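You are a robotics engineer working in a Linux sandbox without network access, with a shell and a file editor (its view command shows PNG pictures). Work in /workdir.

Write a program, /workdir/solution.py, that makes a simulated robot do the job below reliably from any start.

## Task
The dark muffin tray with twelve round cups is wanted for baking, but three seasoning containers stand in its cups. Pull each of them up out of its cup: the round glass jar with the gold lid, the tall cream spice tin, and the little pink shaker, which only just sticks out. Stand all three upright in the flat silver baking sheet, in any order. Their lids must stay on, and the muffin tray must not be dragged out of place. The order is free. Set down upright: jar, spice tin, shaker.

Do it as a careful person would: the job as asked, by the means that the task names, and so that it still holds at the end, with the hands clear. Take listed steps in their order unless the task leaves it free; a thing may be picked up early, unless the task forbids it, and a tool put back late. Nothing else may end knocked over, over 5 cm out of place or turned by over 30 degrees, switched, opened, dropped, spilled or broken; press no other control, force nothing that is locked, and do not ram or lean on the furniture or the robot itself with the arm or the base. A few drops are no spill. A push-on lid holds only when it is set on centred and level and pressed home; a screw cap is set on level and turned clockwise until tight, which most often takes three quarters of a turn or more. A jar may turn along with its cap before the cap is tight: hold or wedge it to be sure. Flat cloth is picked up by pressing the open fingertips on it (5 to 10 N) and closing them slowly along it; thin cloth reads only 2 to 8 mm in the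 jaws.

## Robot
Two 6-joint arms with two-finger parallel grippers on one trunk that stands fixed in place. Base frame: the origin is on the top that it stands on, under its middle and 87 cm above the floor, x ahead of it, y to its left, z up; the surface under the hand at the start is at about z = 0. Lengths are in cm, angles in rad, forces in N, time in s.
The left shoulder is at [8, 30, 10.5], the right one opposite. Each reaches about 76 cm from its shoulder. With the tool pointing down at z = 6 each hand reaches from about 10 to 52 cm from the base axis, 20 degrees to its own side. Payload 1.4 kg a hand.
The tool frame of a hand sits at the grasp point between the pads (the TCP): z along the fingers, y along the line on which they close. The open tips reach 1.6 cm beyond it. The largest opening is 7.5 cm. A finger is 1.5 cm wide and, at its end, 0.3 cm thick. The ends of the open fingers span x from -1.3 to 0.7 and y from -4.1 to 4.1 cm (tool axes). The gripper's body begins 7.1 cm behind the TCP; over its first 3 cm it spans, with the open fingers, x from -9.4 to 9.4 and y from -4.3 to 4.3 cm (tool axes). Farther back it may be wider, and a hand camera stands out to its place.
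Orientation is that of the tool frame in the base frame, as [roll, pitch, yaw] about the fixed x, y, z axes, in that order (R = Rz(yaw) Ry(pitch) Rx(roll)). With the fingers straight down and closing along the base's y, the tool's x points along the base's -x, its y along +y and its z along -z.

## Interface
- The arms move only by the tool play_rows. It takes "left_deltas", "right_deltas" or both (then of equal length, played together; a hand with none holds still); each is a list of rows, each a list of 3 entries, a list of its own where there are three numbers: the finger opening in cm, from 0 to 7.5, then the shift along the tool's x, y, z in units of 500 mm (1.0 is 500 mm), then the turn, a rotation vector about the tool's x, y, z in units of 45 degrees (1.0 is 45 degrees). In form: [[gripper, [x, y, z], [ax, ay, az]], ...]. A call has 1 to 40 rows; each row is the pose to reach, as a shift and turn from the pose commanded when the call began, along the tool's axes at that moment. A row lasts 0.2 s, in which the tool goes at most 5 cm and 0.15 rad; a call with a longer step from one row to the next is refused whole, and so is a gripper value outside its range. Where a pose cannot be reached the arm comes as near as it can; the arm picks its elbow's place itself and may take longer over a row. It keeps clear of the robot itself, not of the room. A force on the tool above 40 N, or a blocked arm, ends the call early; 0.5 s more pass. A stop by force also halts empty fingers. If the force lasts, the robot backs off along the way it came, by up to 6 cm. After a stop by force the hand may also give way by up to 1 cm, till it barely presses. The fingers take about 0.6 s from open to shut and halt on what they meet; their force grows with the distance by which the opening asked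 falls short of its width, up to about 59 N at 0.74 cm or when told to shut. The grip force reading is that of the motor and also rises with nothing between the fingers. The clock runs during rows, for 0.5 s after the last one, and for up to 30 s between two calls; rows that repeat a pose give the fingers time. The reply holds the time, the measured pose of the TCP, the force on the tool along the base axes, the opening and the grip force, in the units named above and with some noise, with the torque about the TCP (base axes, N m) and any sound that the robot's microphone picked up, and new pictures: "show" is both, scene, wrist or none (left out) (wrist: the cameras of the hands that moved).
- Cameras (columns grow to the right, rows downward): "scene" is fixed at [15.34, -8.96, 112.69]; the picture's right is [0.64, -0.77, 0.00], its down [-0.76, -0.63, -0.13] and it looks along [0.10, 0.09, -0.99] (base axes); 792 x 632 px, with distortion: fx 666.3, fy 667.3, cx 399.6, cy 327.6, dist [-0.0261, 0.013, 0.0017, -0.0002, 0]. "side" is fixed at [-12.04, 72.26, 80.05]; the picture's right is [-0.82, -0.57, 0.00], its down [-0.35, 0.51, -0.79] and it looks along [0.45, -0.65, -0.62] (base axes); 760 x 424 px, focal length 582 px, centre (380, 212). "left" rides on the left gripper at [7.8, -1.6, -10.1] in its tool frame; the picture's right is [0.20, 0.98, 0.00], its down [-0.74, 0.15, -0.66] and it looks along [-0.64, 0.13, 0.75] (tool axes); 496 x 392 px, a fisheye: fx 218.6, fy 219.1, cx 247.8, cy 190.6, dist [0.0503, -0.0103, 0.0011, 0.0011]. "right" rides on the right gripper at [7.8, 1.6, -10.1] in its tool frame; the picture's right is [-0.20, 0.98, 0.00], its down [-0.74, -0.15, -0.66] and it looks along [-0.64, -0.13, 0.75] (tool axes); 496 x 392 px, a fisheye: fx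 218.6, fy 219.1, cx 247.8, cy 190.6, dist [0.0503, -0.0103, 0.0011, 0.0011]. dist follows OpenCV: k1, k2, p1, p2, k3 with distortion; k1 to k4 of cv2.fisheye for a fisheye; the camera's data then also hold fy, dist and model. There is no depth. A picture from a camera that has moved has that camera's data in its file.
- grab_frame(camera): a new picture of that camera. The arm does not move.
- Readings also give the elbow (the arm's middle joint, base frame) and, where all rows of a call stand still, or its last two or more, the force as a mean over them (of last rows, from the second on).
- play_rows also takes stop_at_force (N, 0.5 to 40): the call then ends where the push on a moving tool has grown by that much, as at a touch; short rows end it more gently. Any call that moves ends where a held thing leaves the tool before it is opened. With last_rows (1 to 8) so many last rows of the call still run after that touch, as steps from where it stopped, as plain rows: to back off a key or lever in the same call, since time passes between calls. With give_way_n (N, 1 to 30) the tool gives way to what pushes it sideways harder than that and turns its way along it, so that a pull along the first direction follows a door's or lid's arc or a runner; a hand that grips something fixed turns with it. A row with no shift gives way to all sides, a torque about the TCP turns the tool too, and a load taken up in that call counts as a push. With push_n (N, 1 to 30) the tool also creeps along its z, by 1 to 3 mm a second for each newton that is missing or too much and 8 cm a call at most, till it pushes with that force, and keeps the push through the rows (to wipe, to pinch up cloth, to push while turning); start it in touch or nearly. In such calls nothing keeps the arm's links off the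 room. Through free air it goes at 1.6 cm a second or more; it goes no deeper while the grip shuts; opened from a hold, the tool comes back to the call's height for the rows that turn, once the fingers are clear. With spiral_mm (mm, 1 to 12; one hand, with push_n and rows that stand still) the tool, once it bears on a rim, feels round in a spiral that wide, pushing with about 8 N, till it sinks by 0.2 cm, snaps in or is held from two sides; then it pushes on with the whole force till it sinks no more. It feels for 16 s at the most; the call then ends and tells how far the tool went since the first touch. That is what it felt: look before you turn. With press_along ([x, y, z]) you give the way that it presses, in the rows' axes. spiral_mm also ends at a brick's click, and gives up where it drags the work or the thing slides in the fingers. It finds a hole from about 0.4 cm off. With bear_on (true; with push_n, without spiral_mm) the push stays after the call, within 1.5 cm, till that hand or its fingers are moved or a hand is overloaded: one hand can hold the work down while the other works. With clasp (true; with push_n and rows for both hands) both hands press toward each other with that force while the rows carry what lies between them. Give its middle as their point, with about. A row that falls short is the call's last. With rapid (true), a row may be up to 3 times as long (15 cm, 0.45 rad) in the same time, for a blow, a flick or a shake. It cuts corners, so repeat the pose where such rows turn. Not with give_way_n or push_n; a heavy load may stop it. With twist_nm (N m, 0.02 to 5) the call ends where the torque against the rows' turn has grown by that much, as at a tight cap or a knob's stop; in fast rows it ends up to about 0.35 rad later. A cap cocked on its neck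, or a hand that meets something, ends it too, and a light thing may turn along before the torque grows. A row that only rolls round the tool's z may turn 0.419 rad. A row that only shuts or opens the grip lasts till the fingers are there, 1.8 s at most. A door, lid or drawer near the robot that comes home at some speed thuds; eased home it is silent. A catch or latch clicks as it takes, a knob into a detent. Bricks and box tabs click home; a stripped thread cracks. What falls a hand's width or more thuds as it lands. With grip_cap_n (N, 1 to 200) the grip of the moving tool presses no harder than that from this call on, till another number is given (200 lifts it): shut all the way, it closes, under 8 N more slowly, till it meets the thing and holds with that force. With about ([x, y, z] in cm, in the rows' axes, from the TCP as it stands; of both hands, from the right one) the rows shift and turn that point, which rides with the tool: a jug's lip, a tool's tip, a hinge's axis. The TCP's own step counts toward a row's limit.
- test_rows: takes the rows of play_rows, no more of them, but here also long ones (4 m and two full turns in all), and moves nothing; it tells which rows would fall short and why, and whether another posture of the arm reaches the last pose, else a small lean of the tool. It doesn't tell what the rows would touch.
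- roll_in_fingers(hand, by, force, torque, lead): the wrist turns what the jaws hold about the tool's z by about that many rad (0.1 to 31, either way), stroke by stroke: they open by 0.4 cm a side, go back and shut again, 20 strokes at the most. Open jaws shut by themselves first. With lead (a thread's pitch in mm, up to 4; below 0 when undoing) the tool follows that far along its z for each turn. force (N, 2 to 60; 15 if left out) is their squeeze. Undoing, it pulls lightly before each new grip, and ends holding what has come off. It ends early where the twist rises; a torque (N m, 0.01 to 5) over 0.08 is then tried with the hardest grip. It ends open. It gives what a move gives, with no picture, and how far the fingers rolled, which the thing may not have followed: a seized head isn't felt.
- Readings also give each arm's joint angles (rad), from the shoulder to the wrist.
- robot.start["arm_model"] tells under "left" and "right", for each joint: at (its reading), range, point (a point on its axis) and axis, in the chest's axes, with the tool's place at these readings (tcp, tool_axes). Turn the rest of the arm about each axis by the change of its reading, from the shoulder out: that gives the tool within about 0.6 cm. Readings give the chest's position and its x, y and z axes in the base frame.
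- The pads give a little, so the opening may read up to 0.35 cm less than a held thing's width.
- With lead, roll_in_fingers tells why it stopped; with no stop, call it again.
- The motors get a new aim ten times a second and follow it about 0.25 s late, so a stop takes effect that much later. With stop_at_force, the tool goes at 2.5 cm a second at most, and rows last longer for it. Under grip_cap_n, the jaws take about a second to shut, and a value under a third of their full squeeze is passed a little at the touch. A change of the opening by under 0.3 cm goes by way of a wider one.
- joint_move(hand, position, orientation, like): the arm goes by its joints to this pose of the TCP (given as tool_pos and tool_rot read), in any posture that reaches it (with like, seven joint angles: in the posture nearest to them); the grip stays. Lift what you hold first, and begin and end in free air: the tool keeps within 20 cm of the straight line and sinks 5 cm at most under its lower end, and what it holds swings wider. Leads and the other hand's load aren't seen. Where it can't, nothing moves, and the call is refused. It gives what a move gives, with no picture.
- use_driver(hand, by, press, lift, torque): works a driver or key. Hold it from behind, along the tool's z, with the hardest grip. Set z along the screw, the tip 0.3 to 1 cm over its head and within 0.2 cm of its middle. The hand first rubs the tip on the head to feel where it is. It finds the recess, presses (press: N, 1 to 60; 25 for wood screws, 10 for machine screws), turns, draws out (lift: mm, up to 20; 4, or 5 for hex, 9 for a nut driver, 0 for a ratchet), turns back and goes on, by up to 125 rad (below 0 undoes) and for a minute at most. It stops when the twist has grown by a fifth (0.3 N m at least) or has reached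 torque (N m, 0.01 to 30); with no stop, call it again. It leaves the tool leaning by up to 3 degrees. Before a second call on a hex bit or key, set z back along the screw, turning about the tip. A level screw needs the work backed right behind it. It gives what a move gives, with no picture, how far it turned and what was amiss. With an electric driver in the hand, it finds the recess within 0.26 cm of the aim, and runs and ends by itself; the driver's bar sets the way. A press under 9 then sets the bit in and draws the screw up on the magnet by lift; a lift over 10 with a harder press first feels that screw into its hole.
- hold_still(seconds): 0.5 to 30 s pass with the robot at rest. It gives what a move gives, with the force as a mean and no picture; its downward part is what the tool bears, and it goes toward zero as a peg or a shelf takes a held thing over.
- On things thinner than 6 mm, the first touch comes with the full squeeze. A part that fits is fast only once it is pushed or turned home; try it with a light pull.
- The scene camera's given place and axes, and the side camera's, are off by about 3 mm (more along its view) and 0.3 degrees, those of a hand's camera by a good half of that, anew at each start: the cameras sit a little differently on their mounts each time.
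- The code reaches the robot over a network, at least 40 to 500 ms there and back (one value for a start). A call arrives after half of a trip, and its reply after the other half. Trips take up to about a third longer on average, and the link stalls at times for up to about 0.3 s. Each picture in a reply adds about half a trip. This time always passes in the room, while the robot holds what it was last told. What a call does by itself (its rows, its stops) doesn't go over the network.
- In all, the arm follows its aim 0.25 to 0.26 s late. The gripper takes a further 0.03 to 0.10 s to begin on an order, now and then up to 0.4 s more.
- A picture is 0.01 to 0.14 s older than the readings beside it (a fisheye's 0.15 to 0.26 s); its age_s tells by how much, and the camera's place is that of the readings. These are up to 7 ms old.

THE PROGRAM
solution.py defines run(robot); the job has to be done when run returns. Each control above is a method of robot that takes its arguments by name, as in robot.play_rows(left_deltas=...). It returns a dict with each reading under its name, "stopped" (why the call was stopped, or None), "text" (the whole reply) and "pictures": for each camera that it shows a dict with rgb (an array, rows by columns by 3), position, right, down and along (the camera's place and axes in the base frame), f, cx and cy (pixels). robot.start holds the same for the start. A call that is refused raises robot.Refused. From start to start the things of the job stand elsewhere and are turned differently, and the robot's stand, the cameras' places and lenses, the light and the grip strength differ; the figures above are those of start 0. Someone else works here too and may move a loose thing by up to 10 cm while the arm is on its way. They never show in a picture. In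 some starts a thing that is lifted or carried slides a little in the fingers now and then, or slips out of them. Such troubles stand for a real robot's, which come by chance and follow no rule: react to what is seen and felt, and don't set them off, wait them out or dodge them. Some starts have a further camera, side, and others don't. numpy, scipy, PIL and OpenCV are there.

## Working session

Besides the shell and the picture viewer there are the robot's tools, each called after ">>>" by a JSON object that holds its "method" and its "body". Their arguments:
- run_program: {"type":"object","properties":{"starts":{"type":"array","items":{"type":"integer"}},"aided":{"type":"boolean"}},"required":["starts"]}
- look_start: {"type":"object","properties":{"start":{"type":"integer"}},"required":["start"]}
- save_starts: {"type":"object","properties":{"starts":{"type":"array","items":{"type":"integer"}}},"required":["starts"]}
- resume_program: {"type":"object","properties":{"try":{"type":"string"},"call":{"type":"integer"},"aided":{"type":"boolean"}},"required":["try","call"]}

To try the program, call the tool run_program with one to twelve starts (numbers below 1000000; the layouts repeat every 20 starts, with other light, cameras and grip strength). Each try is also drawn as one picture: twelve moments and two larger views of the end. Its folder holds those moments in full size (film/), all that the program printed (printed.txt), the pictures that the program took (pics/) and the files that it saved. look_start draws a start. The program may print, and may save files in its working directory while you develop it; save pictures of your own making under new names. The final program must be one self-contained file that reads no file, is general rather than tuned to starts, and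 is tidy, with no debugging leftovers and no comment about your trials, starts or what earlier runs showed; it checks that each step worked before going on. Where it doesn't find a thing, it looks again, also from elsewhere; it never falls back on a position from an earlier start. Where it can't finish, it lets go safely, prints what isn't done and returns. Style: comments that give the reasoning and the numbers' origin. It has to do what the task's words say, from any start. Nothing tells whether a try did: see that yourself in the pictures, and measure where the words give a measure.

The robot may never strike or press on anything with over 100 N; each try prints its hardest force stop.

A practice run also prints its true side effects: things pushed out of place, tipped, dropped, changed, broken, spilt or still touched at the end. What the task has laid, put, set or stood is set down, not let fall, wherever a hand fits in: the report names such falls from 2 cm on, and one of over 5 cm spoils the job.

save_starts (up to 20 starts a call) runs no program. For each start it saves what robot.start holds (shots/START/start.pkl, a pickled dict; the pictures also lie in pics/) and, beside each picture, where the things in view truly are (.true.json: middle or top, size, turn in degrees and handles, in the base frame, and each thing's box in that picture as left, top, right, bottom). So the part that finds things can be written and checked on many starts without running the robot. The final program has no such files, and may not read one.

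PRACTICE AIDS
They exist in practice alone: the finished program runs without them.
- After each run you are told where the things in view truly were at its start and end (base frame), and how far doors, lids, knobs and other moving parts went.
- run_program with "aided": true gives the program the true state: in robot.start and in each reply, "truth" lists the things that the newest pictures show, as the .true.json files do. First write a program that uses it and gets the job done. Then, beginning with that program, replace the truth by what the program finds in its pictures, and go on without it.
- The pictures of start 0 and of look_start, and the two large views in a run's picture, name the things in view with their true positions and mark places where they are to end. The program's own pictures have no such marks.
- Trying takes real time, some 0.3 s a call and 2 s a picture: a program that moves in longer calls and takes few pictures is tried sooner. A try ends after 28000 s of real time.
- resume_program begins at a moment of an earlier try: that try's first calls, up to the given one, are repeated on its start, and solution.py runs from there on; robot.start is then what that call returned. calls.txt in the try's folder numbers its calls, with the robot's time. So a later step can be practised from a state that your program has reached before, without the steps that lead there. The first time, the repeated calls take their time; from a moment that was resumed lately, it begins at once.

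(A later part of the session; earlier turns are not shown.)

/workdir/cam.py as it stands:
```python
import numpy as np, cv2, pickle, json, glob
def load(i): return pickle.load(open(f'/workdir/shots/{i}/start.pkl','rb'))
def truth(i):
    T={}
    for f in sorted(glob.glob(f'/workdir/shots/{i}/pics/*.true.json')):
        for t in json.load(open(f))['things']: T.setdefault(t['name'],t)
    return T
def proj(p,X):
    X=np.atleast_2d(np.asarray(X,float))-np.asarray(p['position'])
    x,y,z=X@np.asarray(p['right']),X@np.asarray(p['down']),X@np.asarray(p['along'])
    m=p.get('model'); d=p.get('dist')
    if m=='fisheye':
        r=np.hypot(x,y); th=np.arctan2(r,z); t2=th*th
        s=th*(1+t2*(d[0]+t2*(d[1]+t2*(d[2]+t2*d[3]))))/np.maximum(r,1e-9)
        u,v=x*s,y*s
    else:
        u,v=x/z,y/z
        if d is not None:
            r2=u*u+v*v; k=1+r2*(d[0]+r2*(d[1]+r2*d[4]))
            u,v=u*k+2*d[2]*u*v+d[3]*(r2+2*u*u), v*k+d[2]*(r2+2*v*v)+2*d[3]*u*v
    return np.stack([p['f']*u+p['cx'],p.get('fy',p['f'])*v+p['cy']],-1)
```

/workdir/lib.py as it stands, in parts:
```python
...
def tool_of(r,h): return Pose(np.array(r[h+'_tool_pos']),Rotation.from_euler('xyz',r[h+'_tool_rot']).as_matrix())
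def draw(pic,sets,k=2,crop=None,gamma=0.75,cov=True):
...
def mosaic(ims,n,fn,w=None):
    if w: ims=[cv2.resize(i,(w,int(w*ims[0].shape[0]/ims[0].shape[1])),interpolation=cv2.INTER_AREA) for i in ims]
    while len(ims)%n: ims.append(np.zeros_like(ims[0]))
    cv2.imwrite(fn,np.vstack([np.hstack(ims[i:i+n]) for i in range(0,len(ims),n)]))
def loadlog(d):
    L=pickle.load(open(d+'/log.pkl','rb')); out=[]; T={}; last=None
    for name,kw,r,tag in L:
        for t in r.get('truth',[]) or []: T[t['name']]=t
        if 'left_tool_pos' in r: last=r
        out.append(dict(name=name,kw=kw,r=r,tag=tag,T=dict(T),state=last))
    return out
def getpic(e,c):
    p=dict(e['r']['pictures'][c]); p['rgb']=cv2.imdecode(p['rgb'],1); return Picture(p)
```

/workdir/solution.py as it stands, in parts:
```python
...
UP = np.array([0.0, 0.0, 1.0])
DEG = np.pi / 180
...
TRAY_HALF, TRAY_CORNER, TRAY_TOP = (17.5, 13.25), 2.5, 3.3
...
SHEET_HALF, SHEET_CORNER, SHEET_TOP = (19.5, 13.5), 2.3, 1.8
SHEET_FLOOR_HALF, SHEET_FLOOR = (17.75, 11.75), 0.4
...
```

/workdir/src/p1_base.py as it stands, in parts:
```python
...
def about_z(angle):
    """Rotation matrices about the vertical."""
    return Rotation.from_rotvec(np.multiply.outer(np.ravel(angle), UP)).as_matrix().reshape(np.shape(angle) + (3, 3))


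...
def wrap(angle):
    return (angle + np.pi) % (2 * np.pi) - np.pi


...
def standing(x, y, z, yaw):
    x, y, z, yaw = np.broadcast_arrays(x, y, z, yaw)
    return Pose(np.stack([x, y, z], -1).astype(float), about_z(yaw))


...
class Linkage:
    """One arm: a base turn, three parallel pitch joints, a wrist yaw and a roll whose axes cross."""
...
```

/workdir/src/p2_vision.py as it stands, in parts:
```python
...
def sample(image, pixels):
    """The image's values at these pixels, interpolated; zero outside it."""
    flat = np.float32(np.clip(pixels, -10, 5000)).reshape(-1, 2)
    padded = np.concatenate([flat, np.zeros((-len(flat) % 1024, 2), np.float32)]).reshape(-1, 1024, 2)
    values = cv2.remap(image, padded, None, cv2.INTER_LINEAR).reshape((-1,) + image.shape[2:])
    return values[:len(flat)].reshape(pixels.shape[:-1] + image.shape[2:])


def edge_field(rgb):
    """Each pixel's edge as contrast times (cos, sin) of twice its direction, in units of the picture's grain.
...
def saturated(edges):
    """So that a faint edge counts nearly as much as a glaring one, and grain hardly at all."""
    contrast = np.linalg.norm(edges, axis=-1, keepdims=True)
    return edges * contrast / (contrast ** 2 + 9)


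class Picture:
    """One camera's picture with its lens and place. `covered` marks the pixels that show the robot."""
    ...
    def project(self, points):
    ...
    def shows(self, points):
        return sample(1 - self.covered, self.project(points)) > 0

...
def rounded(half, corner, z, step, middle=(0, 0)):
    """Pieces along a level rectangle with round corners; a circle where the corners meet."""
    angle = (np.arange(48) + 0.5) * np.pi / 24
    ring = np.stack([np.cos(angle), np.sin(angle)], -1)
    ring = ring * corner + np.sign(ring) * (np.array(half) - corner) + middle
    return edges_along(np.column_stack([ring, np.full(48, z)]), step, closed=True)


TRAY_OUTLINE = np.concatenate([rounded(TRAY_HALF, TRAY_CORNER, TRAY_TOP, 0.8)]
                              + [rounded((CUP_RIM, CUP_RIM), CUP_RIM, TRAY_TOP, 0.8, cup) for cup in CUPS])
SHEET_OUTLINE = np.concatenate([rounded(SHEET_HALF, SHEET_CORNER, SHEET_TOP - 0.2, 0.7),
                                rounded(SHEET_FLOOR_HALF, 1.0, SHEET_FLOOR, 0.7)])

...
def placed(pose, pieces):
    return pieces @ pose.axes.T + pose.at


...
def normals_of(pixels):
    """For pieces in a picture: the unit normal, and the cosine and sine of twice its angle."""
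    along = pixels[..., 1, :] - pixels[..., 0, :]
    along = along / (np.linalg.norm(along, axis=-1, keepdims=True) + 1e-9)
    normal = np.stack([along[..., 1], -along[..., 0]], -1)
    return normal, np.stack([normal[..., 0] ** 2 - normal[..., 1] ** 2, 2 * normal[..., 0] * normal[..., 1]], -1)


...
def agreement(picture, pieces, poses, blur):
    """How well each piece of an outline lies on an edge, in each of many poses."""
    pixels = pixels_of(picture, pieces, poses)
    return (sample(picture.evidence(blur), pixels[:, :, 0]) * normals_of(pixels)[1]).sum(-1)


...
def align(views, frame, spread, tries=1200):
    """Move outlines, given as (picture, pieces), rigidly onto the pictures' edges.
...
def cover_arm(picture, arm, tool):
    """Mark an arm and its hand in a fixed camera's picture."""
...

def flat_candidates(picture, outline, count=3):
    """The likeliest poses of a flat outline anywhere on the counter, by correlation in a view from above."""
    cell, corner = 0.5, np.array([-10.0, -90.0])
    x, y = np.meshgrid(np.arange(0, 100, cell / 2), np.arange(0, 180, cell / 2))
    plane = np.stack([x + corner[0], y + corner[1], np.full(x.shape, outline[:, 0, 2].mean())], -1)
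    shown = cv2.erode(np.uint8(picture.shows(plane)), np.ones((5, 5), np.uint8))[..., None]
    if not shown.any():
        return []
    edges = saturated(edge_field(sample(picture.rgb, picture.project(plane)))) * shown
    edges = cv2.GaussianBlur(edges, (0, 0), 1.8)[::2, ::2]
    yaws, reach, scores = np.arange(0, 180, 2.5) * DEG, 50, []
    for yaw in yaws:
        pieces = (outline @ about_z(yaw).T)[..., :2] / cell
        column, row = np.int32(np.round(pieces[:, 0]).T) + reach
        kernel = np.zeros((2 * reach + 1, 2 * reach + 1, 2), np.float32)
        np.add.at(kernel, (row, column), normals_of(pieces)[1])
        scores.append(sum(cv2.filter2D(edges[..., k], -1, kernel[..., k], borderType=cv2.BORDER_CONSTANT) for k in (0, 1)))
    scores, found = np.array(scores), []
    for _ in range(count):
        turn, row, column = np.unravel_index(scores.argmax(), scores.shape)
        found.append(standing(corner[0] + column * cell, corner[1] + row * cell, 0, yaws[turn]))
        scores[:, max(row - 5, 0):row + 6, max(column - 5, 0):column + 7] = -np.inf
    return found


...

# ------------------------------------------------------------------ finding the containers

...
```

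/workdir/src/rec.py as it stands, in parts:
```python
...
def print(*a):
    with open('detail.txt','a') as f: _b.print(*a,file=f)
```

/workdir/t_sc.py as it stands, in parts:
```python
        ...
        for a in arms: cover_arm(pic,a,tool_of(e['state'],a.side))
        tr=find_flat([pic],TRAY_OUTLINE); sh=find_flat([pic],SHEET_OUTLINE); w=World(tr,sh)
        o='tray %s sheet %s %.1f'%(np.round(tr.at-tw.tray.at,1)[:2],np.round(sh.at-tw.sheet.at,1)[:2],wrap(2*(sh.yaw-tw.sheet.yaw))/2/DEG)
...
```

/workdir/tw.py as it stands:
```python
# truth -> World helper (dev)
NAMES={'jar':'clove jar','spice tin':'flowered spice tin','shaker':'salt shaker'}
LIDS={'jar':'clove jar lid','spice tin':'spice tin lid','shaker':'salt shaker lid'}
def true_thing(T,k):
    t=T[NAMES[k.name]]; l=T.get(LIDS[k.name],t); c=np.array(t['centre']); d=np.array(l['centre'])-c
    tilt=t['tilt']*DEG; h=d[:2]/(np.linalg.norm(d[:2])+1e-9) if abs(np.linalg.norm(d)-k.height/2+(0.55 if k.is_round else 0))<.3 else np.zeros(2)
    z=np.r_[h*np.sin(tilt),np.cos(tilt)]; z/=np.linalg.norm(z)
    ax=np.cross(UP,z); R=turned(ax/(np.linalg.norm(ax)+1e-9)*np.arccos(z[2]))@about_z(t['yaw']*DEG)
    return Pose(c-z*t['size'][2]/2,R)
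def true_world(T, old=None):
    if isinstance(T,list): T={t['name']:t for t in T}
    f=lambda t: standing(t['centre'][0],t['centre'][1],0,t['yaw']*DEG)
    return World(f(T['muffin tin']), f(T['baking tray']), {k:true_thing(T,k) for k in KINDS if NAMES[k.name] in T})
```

```bash
cd /workdir; python3 - <<'EOF'
s=open('src/p2_vision.py').read()
s=s.replace('''SHEET_OUTLINE = np.concatenate([rounded(SHEET_HALF, SHEET_CORNER, SHEET_TOP - 0.2, 0.7),
                                rounded(SHEET_FLOOR_HALF, 1.0, SHEET_FLOOR, 0.7)])''','''# The sheet shows three lines: the two sides of its rolled rim, and the sheen where its wall meets its floor.
SHEET_OUTLINE = np.concatenate([rounded(np.subtract(SHEET_HALF, inset), SHEET_CORNER - inset, z, 0.8)
                                for inset, z in ((0.1, 1.7), (0.55, 1.8), (1.4, 0.7))])''')
open('src/p2_vision.py','w').write(s)
EOF
cat > t_sh.py <<'EOF'
from lib import *
np.set_printoptions(suppress=True,linewidth=200)
ims=[]
for i in range(20):
    r=load(i); arms=[Linkage(h,r) for h in ('left','right')]; tw=true_world(truth(i))
    for cam in ('scene','side'):
      pic=Picture(r['pictures'][cam])
      for a in arms: cover_arm(pic,a,tool_of(r,a.side))
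      o=''
      for OUT,tp in ((TRAY_OUTLINE,tw.tray),(SHEET_OUTLINE,tw.sheet)):
       for g in flat_candidates(pic,OUT):
        P=placed(g,OUT); P=P[pic.shows(P[:,0])]
        m=align([(pic,P)],g,(0.4, 0.4, 0, 0, 0, 0.015), 300); p=m.motion@g
        a=agreement(pic,P,m.motion[None],0.6).mean()
        o+=' |%4.1f %3.0f a%.2f v%.2f'%(np.linalg.norm(p.at-tp.at),abs(wrap(2*(p.yaw-tp.yaw))/2/DEG),a,len(P)/len(OUT))
       o+='   ||'
      print('%2d %-5s'%(i,cam),o)
EOF
time python3 t_sh.py
```

```text
 0 scene  | 0.7   0 a0.88 v0.82 | 5.4  90 a0.51 v0.97 | 7.4   0 a0.56 v0.99   || | 0.6   0 a0.73 v0.74 |40.8  59 a0.43 v0.99 |47.7  60 a0.56 v0.66   ||
 0 side   | 0.4   0 a0.59 v0.84 | 7.9   0 a0.41 v0.95 | 6.3  90 a0.34 v0.90   || | 0.2   0 a0.89 v0.69 |47.3  60 a0.53 v0.75 | 4.7   0 a0.45 v0.81   ||
 1 scene  | 0.5   0 a0.87 v0.98 | 8.1   0 a0.54 v1.00 | 6.4  90 a0.47 v1.00   || |42.8  55 a0.48 v0.93 | 0.7   0 a0.86 v0.65 |36.4  37 a0.27 v1.00   ||
 1 side   | 1.1   0 a0.50 v0.95 | 6.6  90 a0.37 v0.94 | 4.9  90 a0.37 v0.83   || | 0.7   1 a0.74 v0.88 |41.3  37 a0.29 v1.00 |44.2  55 a0.41 v0.89   ||
 2 scene  | 0.1   0 a0.94 v0.76 | 5.8  90 a0.54 v0.90 | 7.9   0 a0.61 v0.96   || | 0.2   0 a0.87 v0.79 | 2.8   4 a0.51 v0.83 |13.7   2 a0.42 v0.96   ||
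 2 side   | 0.4   0 a0.73 v0.98 | 7.9   0 a0.54 v0.89 | 5.5  90 a0.42 v0.96   || |41.3  10 a0.60 v0.90 |47.1  80 a0.43 v1.00 |43.8  10 a0.46 v0.94   ||
 3 scene  | 0.7   0 a0.89 v1.00 | 6.4  90 a0.49 v1.00 | 8.7   0 a0.55 v1.00   || |42.7   6 a0.48 v1.00 |40.6   6 a0.40 v1.00 |46.1   6 a0.33 v1.00   ||
 3 side   | 0.5   0 a0.68 v0.90 | 8.5   0 a0.41 v0.98 | 6.1  90 a0.41 v0.94   || |43.2   6 a0.61 v0.78 | 0.4   0 a0.89 v0.53 | 1.7   2 a0.75 v0.52   ||
 4 scene  | 0.5   0 a0.89 v0.87 | 7.8   0 a0.62 v1.00 | 5.5  90 a0.44 v1.00   || | 0.6   0 a0.86 v0.80 | 8.0   3 a0.37 v0.97 |40.0  85 a0.40 v0.74   ||
 4 side   | 0.2   0 a0.55 v1.00 | 5.9  90 a0.39 v0.96 | 6.1  90 a0.31 v1.00   || | 1.2   2 a0.55 v0.78 |39.0  85 a0.59 v0.98 |29.1   5 a0.40 v0.93   ||
 5 scene  | 0.6   0 a0.83 v0.54 | 5.1  88 a0.54 v0.61 | 5.4  89 a0.44 v0.69   || | 0.5   1 a0.90 v0.94 | 1.7   1 a0.71 v0.94 |39.6  78 a0.41 v1.00   ||
 5 side   | 1.0   0 a0.60 v0.88 | 7.7   0 a0.35 v0.94 | 8.7   0 a0.46 v0.80   || | 1.3   1 a0.70 v0.60 |31.6  80 a0.29 v0.95 |21.3  13 a0.49 v0.65   ||
 6 scene  | 0.4   0 a0.88 v0.80 | 7.8   0 a0.62 v1.00 | 5.9  90 a0.46 v0.98   || | 0.4   0 a0.87 v0.82 |41.8  82 a0.49 v0.65 | 3.0   1 a0.52 v0.88   ||
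 6 side   | 0.1   0 a0.57 v0.88 | 7.9   0 a0.41 v0.99 | 5.9  90 a0.34 v1.00   || | 0.3   1 a0.92 v0.52 |40.5  82 a0.50 v0.84 |36.0  82 a0.55 v0.78   ||
 7 scene  | 0.8   0 a0.86 v0.77 | 6.7  90 a0.47 v0.94 | 8.6   0 a0.54 v0.96   || | 0.9   0 a0.85 v0.63 |46.4  71 a0.50 v0.68 | 9.3  90 a0.58 v0.61   ||
 7 side   | 0.6   0 a0.80 v0.63 | 5.9  89 a0.48 v0.72 | 8.6   0 a0.47 v0.80   || | 0.5   1 a0.65 v0.91 | 0.7   1 a0.56 v0.89 | 6.3   4 a0.35 v0.80   ||
 8 scene  | 0.4   0 a0.88 v0.95 | 8.0   0 a0.58 v1.00 | 6.2  90 a0.47 v1.00   || | 0.6   1 a0.88 v0.69 |43.0  90 a0.46 v0.83 |31.7  90 a0.37 v1.00   ||
 8 side   |11.4   0 a0.39 v0.93 | 7.9   0 a0.45 v0.87 | 0.2   0 a0.62 v0.68   || | 2.9   1 a0.83 v0.97 | 0.6   0 a0.89 v0.97 | 3.8   0 a0.66 v0.97   ||
 9 scene  | 0.5   0 a0.93 v0.88 | 8.5   0 a0.60 v0.99 | 6.4  90 a0.51 v0.99   || | 0.5   0 a0.86 v0.65 |47.9  88 a0.55 v0.71 |33.8  88 a0.31 v1.00   ||
 9 side   | 0.3   0 a0.54 v0.89 | 6.1  90 a0.34 v1.00 | 8.2   0 a0.34 v0.97   || | 0.3   1 a0.75 v0.71 |47.5  86 a0.46 v0.80 |53.8   2 a0.40 v1.00   ||
10 scene  | 0.5   0 a0.91 v1.00 | 7.6   0 a0.64 v0.90 | 8.6   0 a0.55 v1.00   || |44.8  46 a0.45 v0.98 | 0.5   1 a0.77 v0.63 |43.4  46 a0.41 v0.96   ||
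10 side   | 0.3   0 a0.71 v0.61 |45.5  47 a0.30 v0.99 | 7.6   0 a0.48 v0.76   || | 0.5   0 a0.71 v0.98 | 1.3   0 a0.73 v1.00 | 2.5   0 a0.65 v0.94   ||
11 scene  | 0.5   0 a0.85 v0.72 | 8.5   0 a0.61 v0.91 | 6.4  90 a0.44 v0.89   || | 0.6   0 a0.82 v0.97 | 1.4   3 a0.54 v0.88 | 1.7   5 a0.43 v1.00   ||
11 side   | 0.4   0 a0.64 v0.98 | 5.3  90 a0.40 v1.00 | 7.9   0 a0.45 v1.00   || | 0.7   0 a0.81 v0.75 |39.2  82 a0.43 v0.97 | 0.0   0 a0.72 v0.74   ||
12 scene  | 0.4   0 a0.86 v0.87 | 6.2  90 a0.48 v1.00 | 6.0  90 a0.44 v1.00   || | 0.4   1 a0.85 v0.90 |32.4  84 a0.45 v0.81 | 3.6   8 a0.34 v0.95   ||
12 side   | 0.1   0 a0.63 v1.00 | 8.0   0 a0.43 v1.00 | 8.0   0 a0.39 v0.97   || | 1.5   1 a0.67 v0.79 |35.1  84 a0.40 v1.00 | 0.4   1 a0.67 v0.75   ||
13 scene  |39.7  89 a0.28 v1.00 | 0.5   1 a0.78 v0.57 |38.8  89 a0.22 v1.00   || | 0.7   0 a0.92 v1.00 | 1.0   0 a0.71 v1.00 | 2.2   6 a0.43 v1.00   ||
13 side   | 0.2   0 a0.83 v0.62 | 8.1   0 a0.75 v0.60 | 5.8  90 a0.51 v0.68   || | 0.4   1 a0.80 v0.68 |30.6  89 a0.39 v1.00 |30.7  81 a0.27 v1.00   ||
14 scene  | 0.6   0 a0.87 v0.94 | 6.3  90 a0.47 v1.00 | 6.4  90 a0.44 v1.00   || | 0.7   0 a0.91 v0.57 |45.3  54 a0.47 v0.74 |40.8  38 a0.29 v1.00   ||
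14 side   | 0.2   0 a0.60 v0.96 | 6.0  90 a0.36 v1.00 | 7.8   0 a0.47 v0.79   || |45.6  54 a0.53 v0.82 |50.0  54 a0.30 v0.93 |53.2  56 a0.22 v1.00   ||
15 scene  | 0.4   0 a0.77 v0.62 | 6.0  90 a0.42 v0.79 | 5.5  89 a0.47 v0.73   || | 0.3   0 a0.89 v0.70 |57.4  28 a0.35 v1.00 |50.8  27 a0.34 v1.00   ||
15 side   | 0.0   0 a0.80 v0.61 | 8.0   0 a0.73 v0.59 | 5.7  90 a0.49 v0.66   || | 0.3   0 a0.61 v0.84 |40.5  27 a0.32 v1.00 |47.5  63 a0.33 v0.87   ||
16 scene  | 0.4   0 a0.86 v0.81 | 7.7   0 a0.56 v0.98 | 5.8  90 a0.48 v0.98   || | 0.4   1 a0.81 v0.57 |45.7   6 a0.55 v0.65 |41.4  84 a0.33 v0.97   ||
16 side   | 0.8   0 a0.59 v0.98 | 7.7   0 a0.40 v0.94 | 8.4   0 a0.43 v0.88   || | 0.7   1 a0.78 v0.87 |43.6   8 a0.48 v0.91 | 1.1   0 a0.66 v0.89   ||
17 scene  | 0.5   0 a0.93 v0.92 | 7.8   0 a0.59 v1.00 | 6.1  90 a0.48 v1.00   || | 0.5   0 a0.85 v0.73 |44.8  46 a0.58 v0.71 |48.1  46 a0.50 v0.66   ||
17 side   | 0.4   0 a0.55 v0.93 | 8.1   0 a0.42 v0.97 | 6.1  90 a0.35 v1.00   || | 0.4   0 a0.84 v0.61 |44.1  46 a0.52 v0.75 |83.0  42 a0.42 v1.00   ||
18 scene  | 0.6   0 a0.82 v0.90 | 6.0  90 a0.44 v1.00 | 7.6   0 a0.51 v1.00   || | 0.3   0 a0.75 v0.73 |45.2  59 a0.50 v0.78 |39.7  32 a0.26 v1.00   ||
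18 side   | 0.4   0 a0.44 v0.79 | 5.7  90 a0.29 v0.88 |46.7  60 a0.26 v0.89   || | 1.7   0 a0.78 v0.76 | 2.6   0 a0.66 v0.71 |44.6  62 a0.52 v0.71   ||
19 scene  | 1.0   0 a0.84 v0.72 | 7.2   0 a0.56 v0.87 | 5.7  88 a0.39 v0.83   || | 1.1   1 a0.84 v0.97 | 3.2   3 a0.45 v1.00 |41.4  74 a0.36 v0.81   ||
19 side   | 0.4   0 a0.56 v0.96 | 8.7   0 a0.36 v1.00 | 5.6  90 a0.31 v0.94   || |40.6  74 a0.47 v0.90 |43.5  71 a0.28 v1.00 |43.3  74 a0.34 v0.93   ||
real	0m41.472s
user	0m41.501s
sys	0m0.276s
```

```bash
cd /workdir; python3 - <<'EOF'
s=open('src/p2_vision.py').read()
a=s.index('def flat_candidates'); b=s.index('# ------------------------------------------------------------------ finding the containers')
new='''def flat_candidates(picture, outline, count=4):
    """The likeliest poses of a flat outline anywhere on the counter, by correlation in a view from above."""
    cell, corner = 0.5, np.array([-10.0, -90.0])
    x, y = np.meshgrid(np.arange(0, 100, cell / 2), np.arange(0, 180, cell / 2))
    plane = np.stack([x + corner[0], y + corner[1], np.full(x.shape, outline[:, 0, 2].mean())], -1)
    shown = cv2.erode(np.uint8(picture.shows(plane)), np.ones((5, 5), np.uint8))
    if not shown.any():
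        return []
    edges = saturated(edge_field(sample(picture.rgb, picture.project(plane)))) * shown[..., None]
    # Each piece in view also costs a little, or a half-hidden match would lose against clutter in full view.
    layers = cv2.GaussianBlur(np.dstack([edges, np.float32(-0.15) * shown]), (0, 0), 1.8)[::2, ::2]
    yaws, reach, scores = np.arange(0, 180, 2.5) * DEG, 50, []
    for yaw in yaws:
        pieces = (outline @ about_z(yaw).T)[..., :2] / cell
        column, row = np.int32(np.round(pieces[:, 0]).T) + reach
        kernel = np.zeros((2 * reach + 1, 2 * reach + 1, 3), np.float32)
        np.add.at(kernel, (row, column), np.column_stack([normals_of(pieces)[1], np.ones(len(pieces))]))
        scores.append(sum(cv2.filter2D(layers[..., k], -1, kernel[..., k], borderType=cv2.BORDER_CONSTANT) for k in range(3)))
    scores, found = np.array(scores), []
    for _ in range(count):
        turn, row, column = np.unravel_index(scores.argmax(), scores.shape)
        found.append(standing(corner[0] + column * cell, corner[1] + row * cell, 0, yaws[turn]))
        scores[:, max(row - 5, 0):row + 6, max(column - 5, 0):column + 7] = -np.inf
    return found


def find_flat(pictures, outline, expected=None, apart_from=None):
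    """The pose of the tray or the sheet, or None, from the first of these pictures that shows it well."""
    def fitted(picture, guess):
        pieces = placed(guess, outline)
        pieces = pieces[picture.shows(pieces[:, 0])]
        share = len(pieces) / len(outline)
        # A straight edge or two would fit in many places; and the two can't lie within each other.
        if share < 0.3 or apart_from and np.linalg.norm(guess.at - apart_from.at) < 1.6 * TRAY_HALF[1]:
            return 0, None
        motion = align([(picture, pieces)], guess, (0.4, 0.4, 0, 0, 0, 0.015), 300).motion
        fit = agreement(picture, pieces, motion[None], 0.6).mean()
        # A true match reaches 0.75 to 0.95; the tray against itself, one row of cups out, up to 0.65.
        return ((fit - 0.5) * share if fit > 0.68 else 0), motion @ guess

    for picture in pictures:
        guesses = ([expected] if expected else []) + flat_candidates(picture, outline)
        score, pose = max((fitted(picture, guess) for guess in guesses), key=lambda fit: fit[0], default=(0, None))
        if score > 0:
            # Both look the same when turned half round.
            return pose @ standing(0, 0, 0, np.pi) if expected and pose.axes[:, 0] @ expected.axes[:, 0] < 0 else pose
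    return None


'''
open('src/p2_vision.py','w').write(s[:a]+new+s[b:])
EOF
cat > t_sh.py <<'EOF'
from lib import *
np.set_printoptions(suppress=True,linewidth=200)
def e(p,t): return '%.1f/%d'%(np.linalg.norm(p.at-t.at),abs(wrap(2*(p.yaw-t.yaw))/2/DEG)) if p else 'NONE'
def test(pic,r,tw):
    for h in ('left','right'): cover_arm(pic,Linkage(h,r0),tool_of(r,h))
    tr=find_flat([pic],TRAY_OUTLINE); sh=find_flat([pic],SHEET_OUTLINE,None,tr)
    return ' %s %s |'%(e(tr,tw.tray),e(sh,tw.sheet))
for i in range(20):
    r0=load(i); print(i,*[test(Picture(r0['pictures'][c]),r0,true_world(truth(i))) for c in ('scene','side')])
for d in sorted(glob.glob('runs/00[34]*')):
    L=loadlog(d); r0=L[0]['r']
    print(d[9:],*[x['tag'][:3]+test(getpic(x,'scene'),x['state'],true_world(x['T'])) for x in L if x['name']=='grab_frame' and x['kw']['camera']=='scene' and x['tag']!='survey'])
EOF
time python3 t_sh.py
```

```text
0  0.7/0 0.6/0 |  NONE 0.2/0 |
1  0.5/0 0.7/0 |  NONE 0.7/0 |
2  0.1/0 0.2/0 |  0.4/0 0.5/0 |
3  0.7/0 0.8/0 |  NONE 0.4/0 |
4  0.5/0 0.6/0 |  NONE NONE |
5  0.6/0 0.5/0 |  NONE 1.3/0 |
6  0.4/0 0.4/0 |  NONE 0.3/0 |
7  0.8/0 0.9/0 |  0.6/0 NONE |
8  0.4/0 0.6/0 |  NONE 0.6/0 |
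9  0.5/0 0.5/0 |  NONE 0.4/0 |
10  0.5/0 0.5/0 |  0.3/0 1.5/0 |
11  0.5/0 0.6/0 |  NONE 0.7/0 |
12  0.4/0 0.4/0 |  NONE NONE |
13  0.5/0 0.7/0 |  0.2/0 0.4/0 |
14  0.6/0 0.7/0 |  NONE 1.6/0 |
15  0.4/0 0.3/0 |  0.0/0 NONE |
16  0.4/0 0.4/0 |  NONE 0.5/0 |
17  0.5/0 0.5/0 |  NONE 0.4/0 |
18  0.6/0 0.3/0 |  NONE 1.7/0 |
19  1.0/0 1.1/0 |  NONE NONE |
start0 pre 0.7/0 0.8/0 | car 0.7/0 0.7/0 | pre 0.7/0 0.8/0 | car 0.7/0 0.7/0 | pre 0.7/0 0.8/0 | car 0.7/0 0.7/0 |
start1 pre 0.5/0 0.7/0 | car 0.5/0 0.7/0 | pre 0.5/0 0.7/0 | car 0.5/0 0.7/0 | pre 0.5/0 0.6/0 | car 0.5/0 0.7/0 |
start10 pre 0.5/0 0.5/0 | car 0.5/0 0.6/0 | pre 0.5/0 0.5/0 | car 0.5/0 0.6/0 | pre 0.5/0 0.5/0 | car 0.5/0 0.6/0 |
start11 pre 0.6/0 0.6/0 | car 0.6/0 0.6/0 | pre 0.6/0 0.6/0 | car 0.5/0 0.6/0 | pre 0.5/0 0.6/0 | car 0.5/0 0.6/0 |
start13 pre 0.5/0 0.7/0 | car 0.5/0 0.7/0 | pre 0.5/0 0.7/0 | car 0.5/0 0.7/0 | pre 0.5/0 0.7/0 | car 0.5/0 0.7/0 |
start2 pre 0.1/0 0.2/0 | car 0.1/0 0.2/0 | pre 0.1/0 0.1/0 | car 0.1/0 0.2/0 | pre 0.1/0 0.2/0 | car 0.1/0 0.2/0 |
start3 pre 0.7/0 0.7/0 | car 0.6/0 0.8/0 | pre 0.7/0 0.7/0 | car 0.6/0 0.8/0 | pre 0.6/0 0.7/0 | car 0.6/0 0.4/0 |
start4 pre 0.5/0 0.6/0 | car 0.5/0 0.6/0 | pre 0.5/0 0.6/0 | car 0.5/0 0.6/0 | pre 0.5/0 0.6/0 | car 0.5/0 0.6/0 |
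start5 pre 0.6/0 0.5/0 | car 0.6/0 0.5/0 | pre 0.6/0 0.5/0 | car 0.6/0 0.5/0 | pre 0.7/0 0.5/0 | car 0.6/0 0.5/0 |
start6 pre 0.4/0 0.4/0 | car 0.3/0 0.4/0 | pre 0.4/0 0.4/0 | car 0.3/0 0.4/0 | pre 0.3/0 0.4/0 | car 0.3/0 0.4/0 |
start7 pre 0.8/0 0.9/0 | car 0.8/0 0.9/0 | pre 0.7/0 0.9/0 | car 0.8/0 0.9/0 | pre 0.8/0 0.9/0 | car 0.8/0 0.9/0 |
start8 pre 0.4/0 0.7/0 | car 0.4/0 0.7/0 | pre 0.4/0 0.6/0 | car 0.4/0 0.6/0 | pre 0.4/0 0.6/0 | car 0.4/0 0.6/0 |
start9 pre 0.6/0 0.5/0 | car 0.6/0 0.2/1 | pre 0.6/0 0.5/0 | car 0.6/0 0.4/0 | pre 0.6/0 0.5/0 | car 0.6/0 0.5/0 |
real	3m6.404s
user	3m4.981s
sys	0m1.522s
```

```bash
cd /workdir; sed -i 's/sh=find_flat(\[pic\],SHEET_OUTLINE)/sh=find_flat([pic],SHEET_OUTLINE,None,tr)/' t_sc.py; time python3 t_sc.py 'runs/00[34]*'
```

```text
start0 tray [-0.3 -0.6] sheet [-0.4 -0.6] 0.2 | jar 0.4/3/0 (0.86 1.00) | spi 0.2/0/3 (0.72 1.00) | sha 0.0/0/0 (0.90 1.00) 2s
start0 tray [-0.3 -0.6] sheet [-0.3 -0.7] 0.4 | jar 0.2/0/0 (0.63 0.87) | spi 0.1/0/0 (0.88 0.98) | sha 0.0/0/2 (0.82 1.00) 6s
start1 tray [0.5 0.1] sheet [0.6 0.1] -0.0 | jar 0.1/0/0 (0.76 1.00) | spi 0.1/0/2 (0.70 0.99) | sha 0.1/0/0 (0.98 1.00) 2s
start1 tray [0.5 0.1] sheet [0.6 0.1] -0.0 | jar 1.8/27/0 (0.71 0.84) | spi 0.2/0/0 (0.72 0.96) | sha 0.1/0/3 (0.84 1.00) 6s
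start10 tray [-0.3 -0.4] sheet [-0.3 -0.4] 0.2 | jar 0.5/4/0 (0.92 1.00) | spi 0.1/0/2 (0.93 1.00) | sha 0.0/0/1 (0.80 1.00) 2s
start10 tray [-0.3 -0.4] sheet [-0.3 -0.4] 0.2 | jar 2.2/34/0 (0.65 0.71) | spi 0.1/0/1 (0.78 1.00) | sha 0.1/0/4 (0.76 1.00) 6s
start11 tray [-0.1  0.6] sheet [-0.1  0.6] -0.4 | jar 0.1/2/0 (0.55 0.89) | spi 0.1/0/1 (0.81 1.00) | sha 0.0/0/0 (0.77 1.00) 2s
start11 tray [-0.1  0.5] sheet [-0.1  0.6] -0.4 | jar 2.2/33/0 (0.68 0.72) | spi 0.2/0/3 (0.71 0.97) | sha 44.3/0/31 (0.72 1.00) 6s
start13 tray [ 0.3 -0.4] sheet [ 0.6 -0.4] 0.2 | jar 0.2/1/0 (0.86 1.00) | spi 0.2/0/0 (0.90 0.88) | sha 0.1/0/4 (0.80 0.97) 2s
start13 tray [ 0.3 -0.4] sheet [ 0.6 -0.4] 0.2 | jar 0.1/0/0 (0.83 1.00) | spi 0.8/1/4 (0.67 1.00) | sha 79.8/44/86 (0.77 1.00) 6s
start2 tray [-0.   0.1] sheet [0.  0.2] 0.1 | jar 0.1/2/0 (0.61 1.00) | spi 0.1/0/0 (0.84 1.00) | sha 0.0/0/1 (0.77 1.00) 2s
start2 tray [-0.   0.1] sheet [-0.   0.1] 0.1 | jar 2.2/33/0 (0.72 0.73) | spi 0.1/0/2 (0.69 1.00) | sha 0.0/0/0 (0.79 1.00) 6s
start3 tray [-0.4  0.5] sheet [-0.5  0.6] 0.2 | jar 0.6/5/0 (0.88 1.00) | spi 0.2/0/0 (0.89 1.00) | sha 0.0/0/2 (0.78 1.00) 2s
start3 tray [-0.4  0.5] sheet [-0.5  0.6] 0.2 | jar 0.2/1/0 (0.61 0.87) | spi 0.1/0/0 (0.68 0.98) | sha 95.2/46/79 (0.70 1.00) 6s
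start4 tray [ 0.5 -0.2] sheet [ 0.5 -0.2] 0.2 | jar 0.2/2/0 (0.62 0.89) | spi 0.4/0/1 (0.53 1.00) | sha 0.0/0/0 (0.76 1.00) 5s
start4 tray [ 0.5 -0.2] sheet [ 0.5 -0.2] 0.2 | jar 0.2/0/0 (0.64 0.85) | spi 1.3/1/19 (0.80 0.89) | sha 0.5/0/88 (0.77 1.00) 6s
start5 tray [-0.1 -0.6] sheet [ 0.  -0.5] 0.4 | jar 0.1/0/0 (0.82 1.00) | spi 0.1/0/0 (0.88 0.91) | sha 0.0/0/3 (0.70 0.99) 2s
start5 tray [-0.  -0.7] sheet [ 0.  -0.5] 0.5 | jar 0.2/0/0 (0.70 0.98) | spi 0.1/0/1 (0.83 1.00) | sha 0.1/0/1 (0.81 1.00) 6s
start6 tray [ 0.2 -0.3] sheet [ 0.3 -0.3] 0.0 | jar 0.2/1/0 (0.69 1.00) | spi 0.2/0/0 (0.71 1.00) | sha 0.1/0/1 (0.80 0.98) 2s
start6 tray [ 0.2 -0.3] sheet [ 0.3 -0.2] 0.1 | jar 2.5/34/0 (0.66 0.57) | spi 0.2/0/0 (0.77 1.00) | sha 0.1/0/0 (0.79 1.00) 6s
start7 tray [0.5 0.6] sheet [0.5 0.7] 0.2 | jar 0.6/3/0 (0.79 1.00) | spi 0.1/0/0 (0.86 1.00) | sha 0.0/0/1 (0.81 1.00) 2s
start7 tray [0.5 0.6] sheet [0.5 0.7] 0.3 | jar 0.3/1/0 (0.70 0.89) | spi 0.1/0/2 (0.89 1.00) | sha 0.1/0/1 (0.91 1.00) 6s
start8 tray [-0.4  0. ] sheet [-0.7  0. ] 1.0 | jar 1.1/4/0 (0.75 1.00) | spi 0.3/0/1 (0.90 1.00) | sha 0.1/0/1 (0.86 1.00) 2s
start8 tray [-0.4  0. ] sheet [-0.6  0. ] 1.0 | jar 2.2/29/0 (0.72 0.74) | spi 0.2/0/1 (0.84 1.00) | sha 0.3/0/1 (0.69 1.00) 6s
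start9 tray [ 0.3 -0.5] sheet [ 0.1 -0.5] 0.1 | jar 0.3/0/0 (0.87 1.00) | spi 0.1/0/0 (0.85 1.00) | sha 0.0/0/0 (0.91 1.00) 2s
start9 tray [ 0.3 -0.5] sheet [ 0.1 -0.5] 0.1 | jar 2.0/29/0 (0.77 0.83) | spi 0.1/0/0 (0.76 1.00) | sha 15.5/45/34 (0.84 1.00) 6s
real	1m45.954s
user	1m44.797s
sys	0m1.470s
```

```bash
cd /workdir; cat > t_v.py <<'EOF'
from lib import *
ims=[]
for n in (1,3,9,11,13,4):
    L=loadlog('runs/004_start%d'%n)
    e=[e for e in L if e['name']=='grab_frame' and e['tag']=='survey' and e['kw']['camera']=='scene'][-1]
    pic=getpic(e,'scene'); tw=true_world(e['T'])
    im=draw(pic,[],3,gamma=.9)
    c=pic.project(np.mean([p.at for p in tw.things.values()],0)+UP*4)*3
    ims.append(cv2.getRectSubPix(im,(660,660),(float(c[0]),float(c[1]))))
mosaic(ims,3,'v/a.png')
EOF
python3 t_v.py
```

```text
(no output)
```

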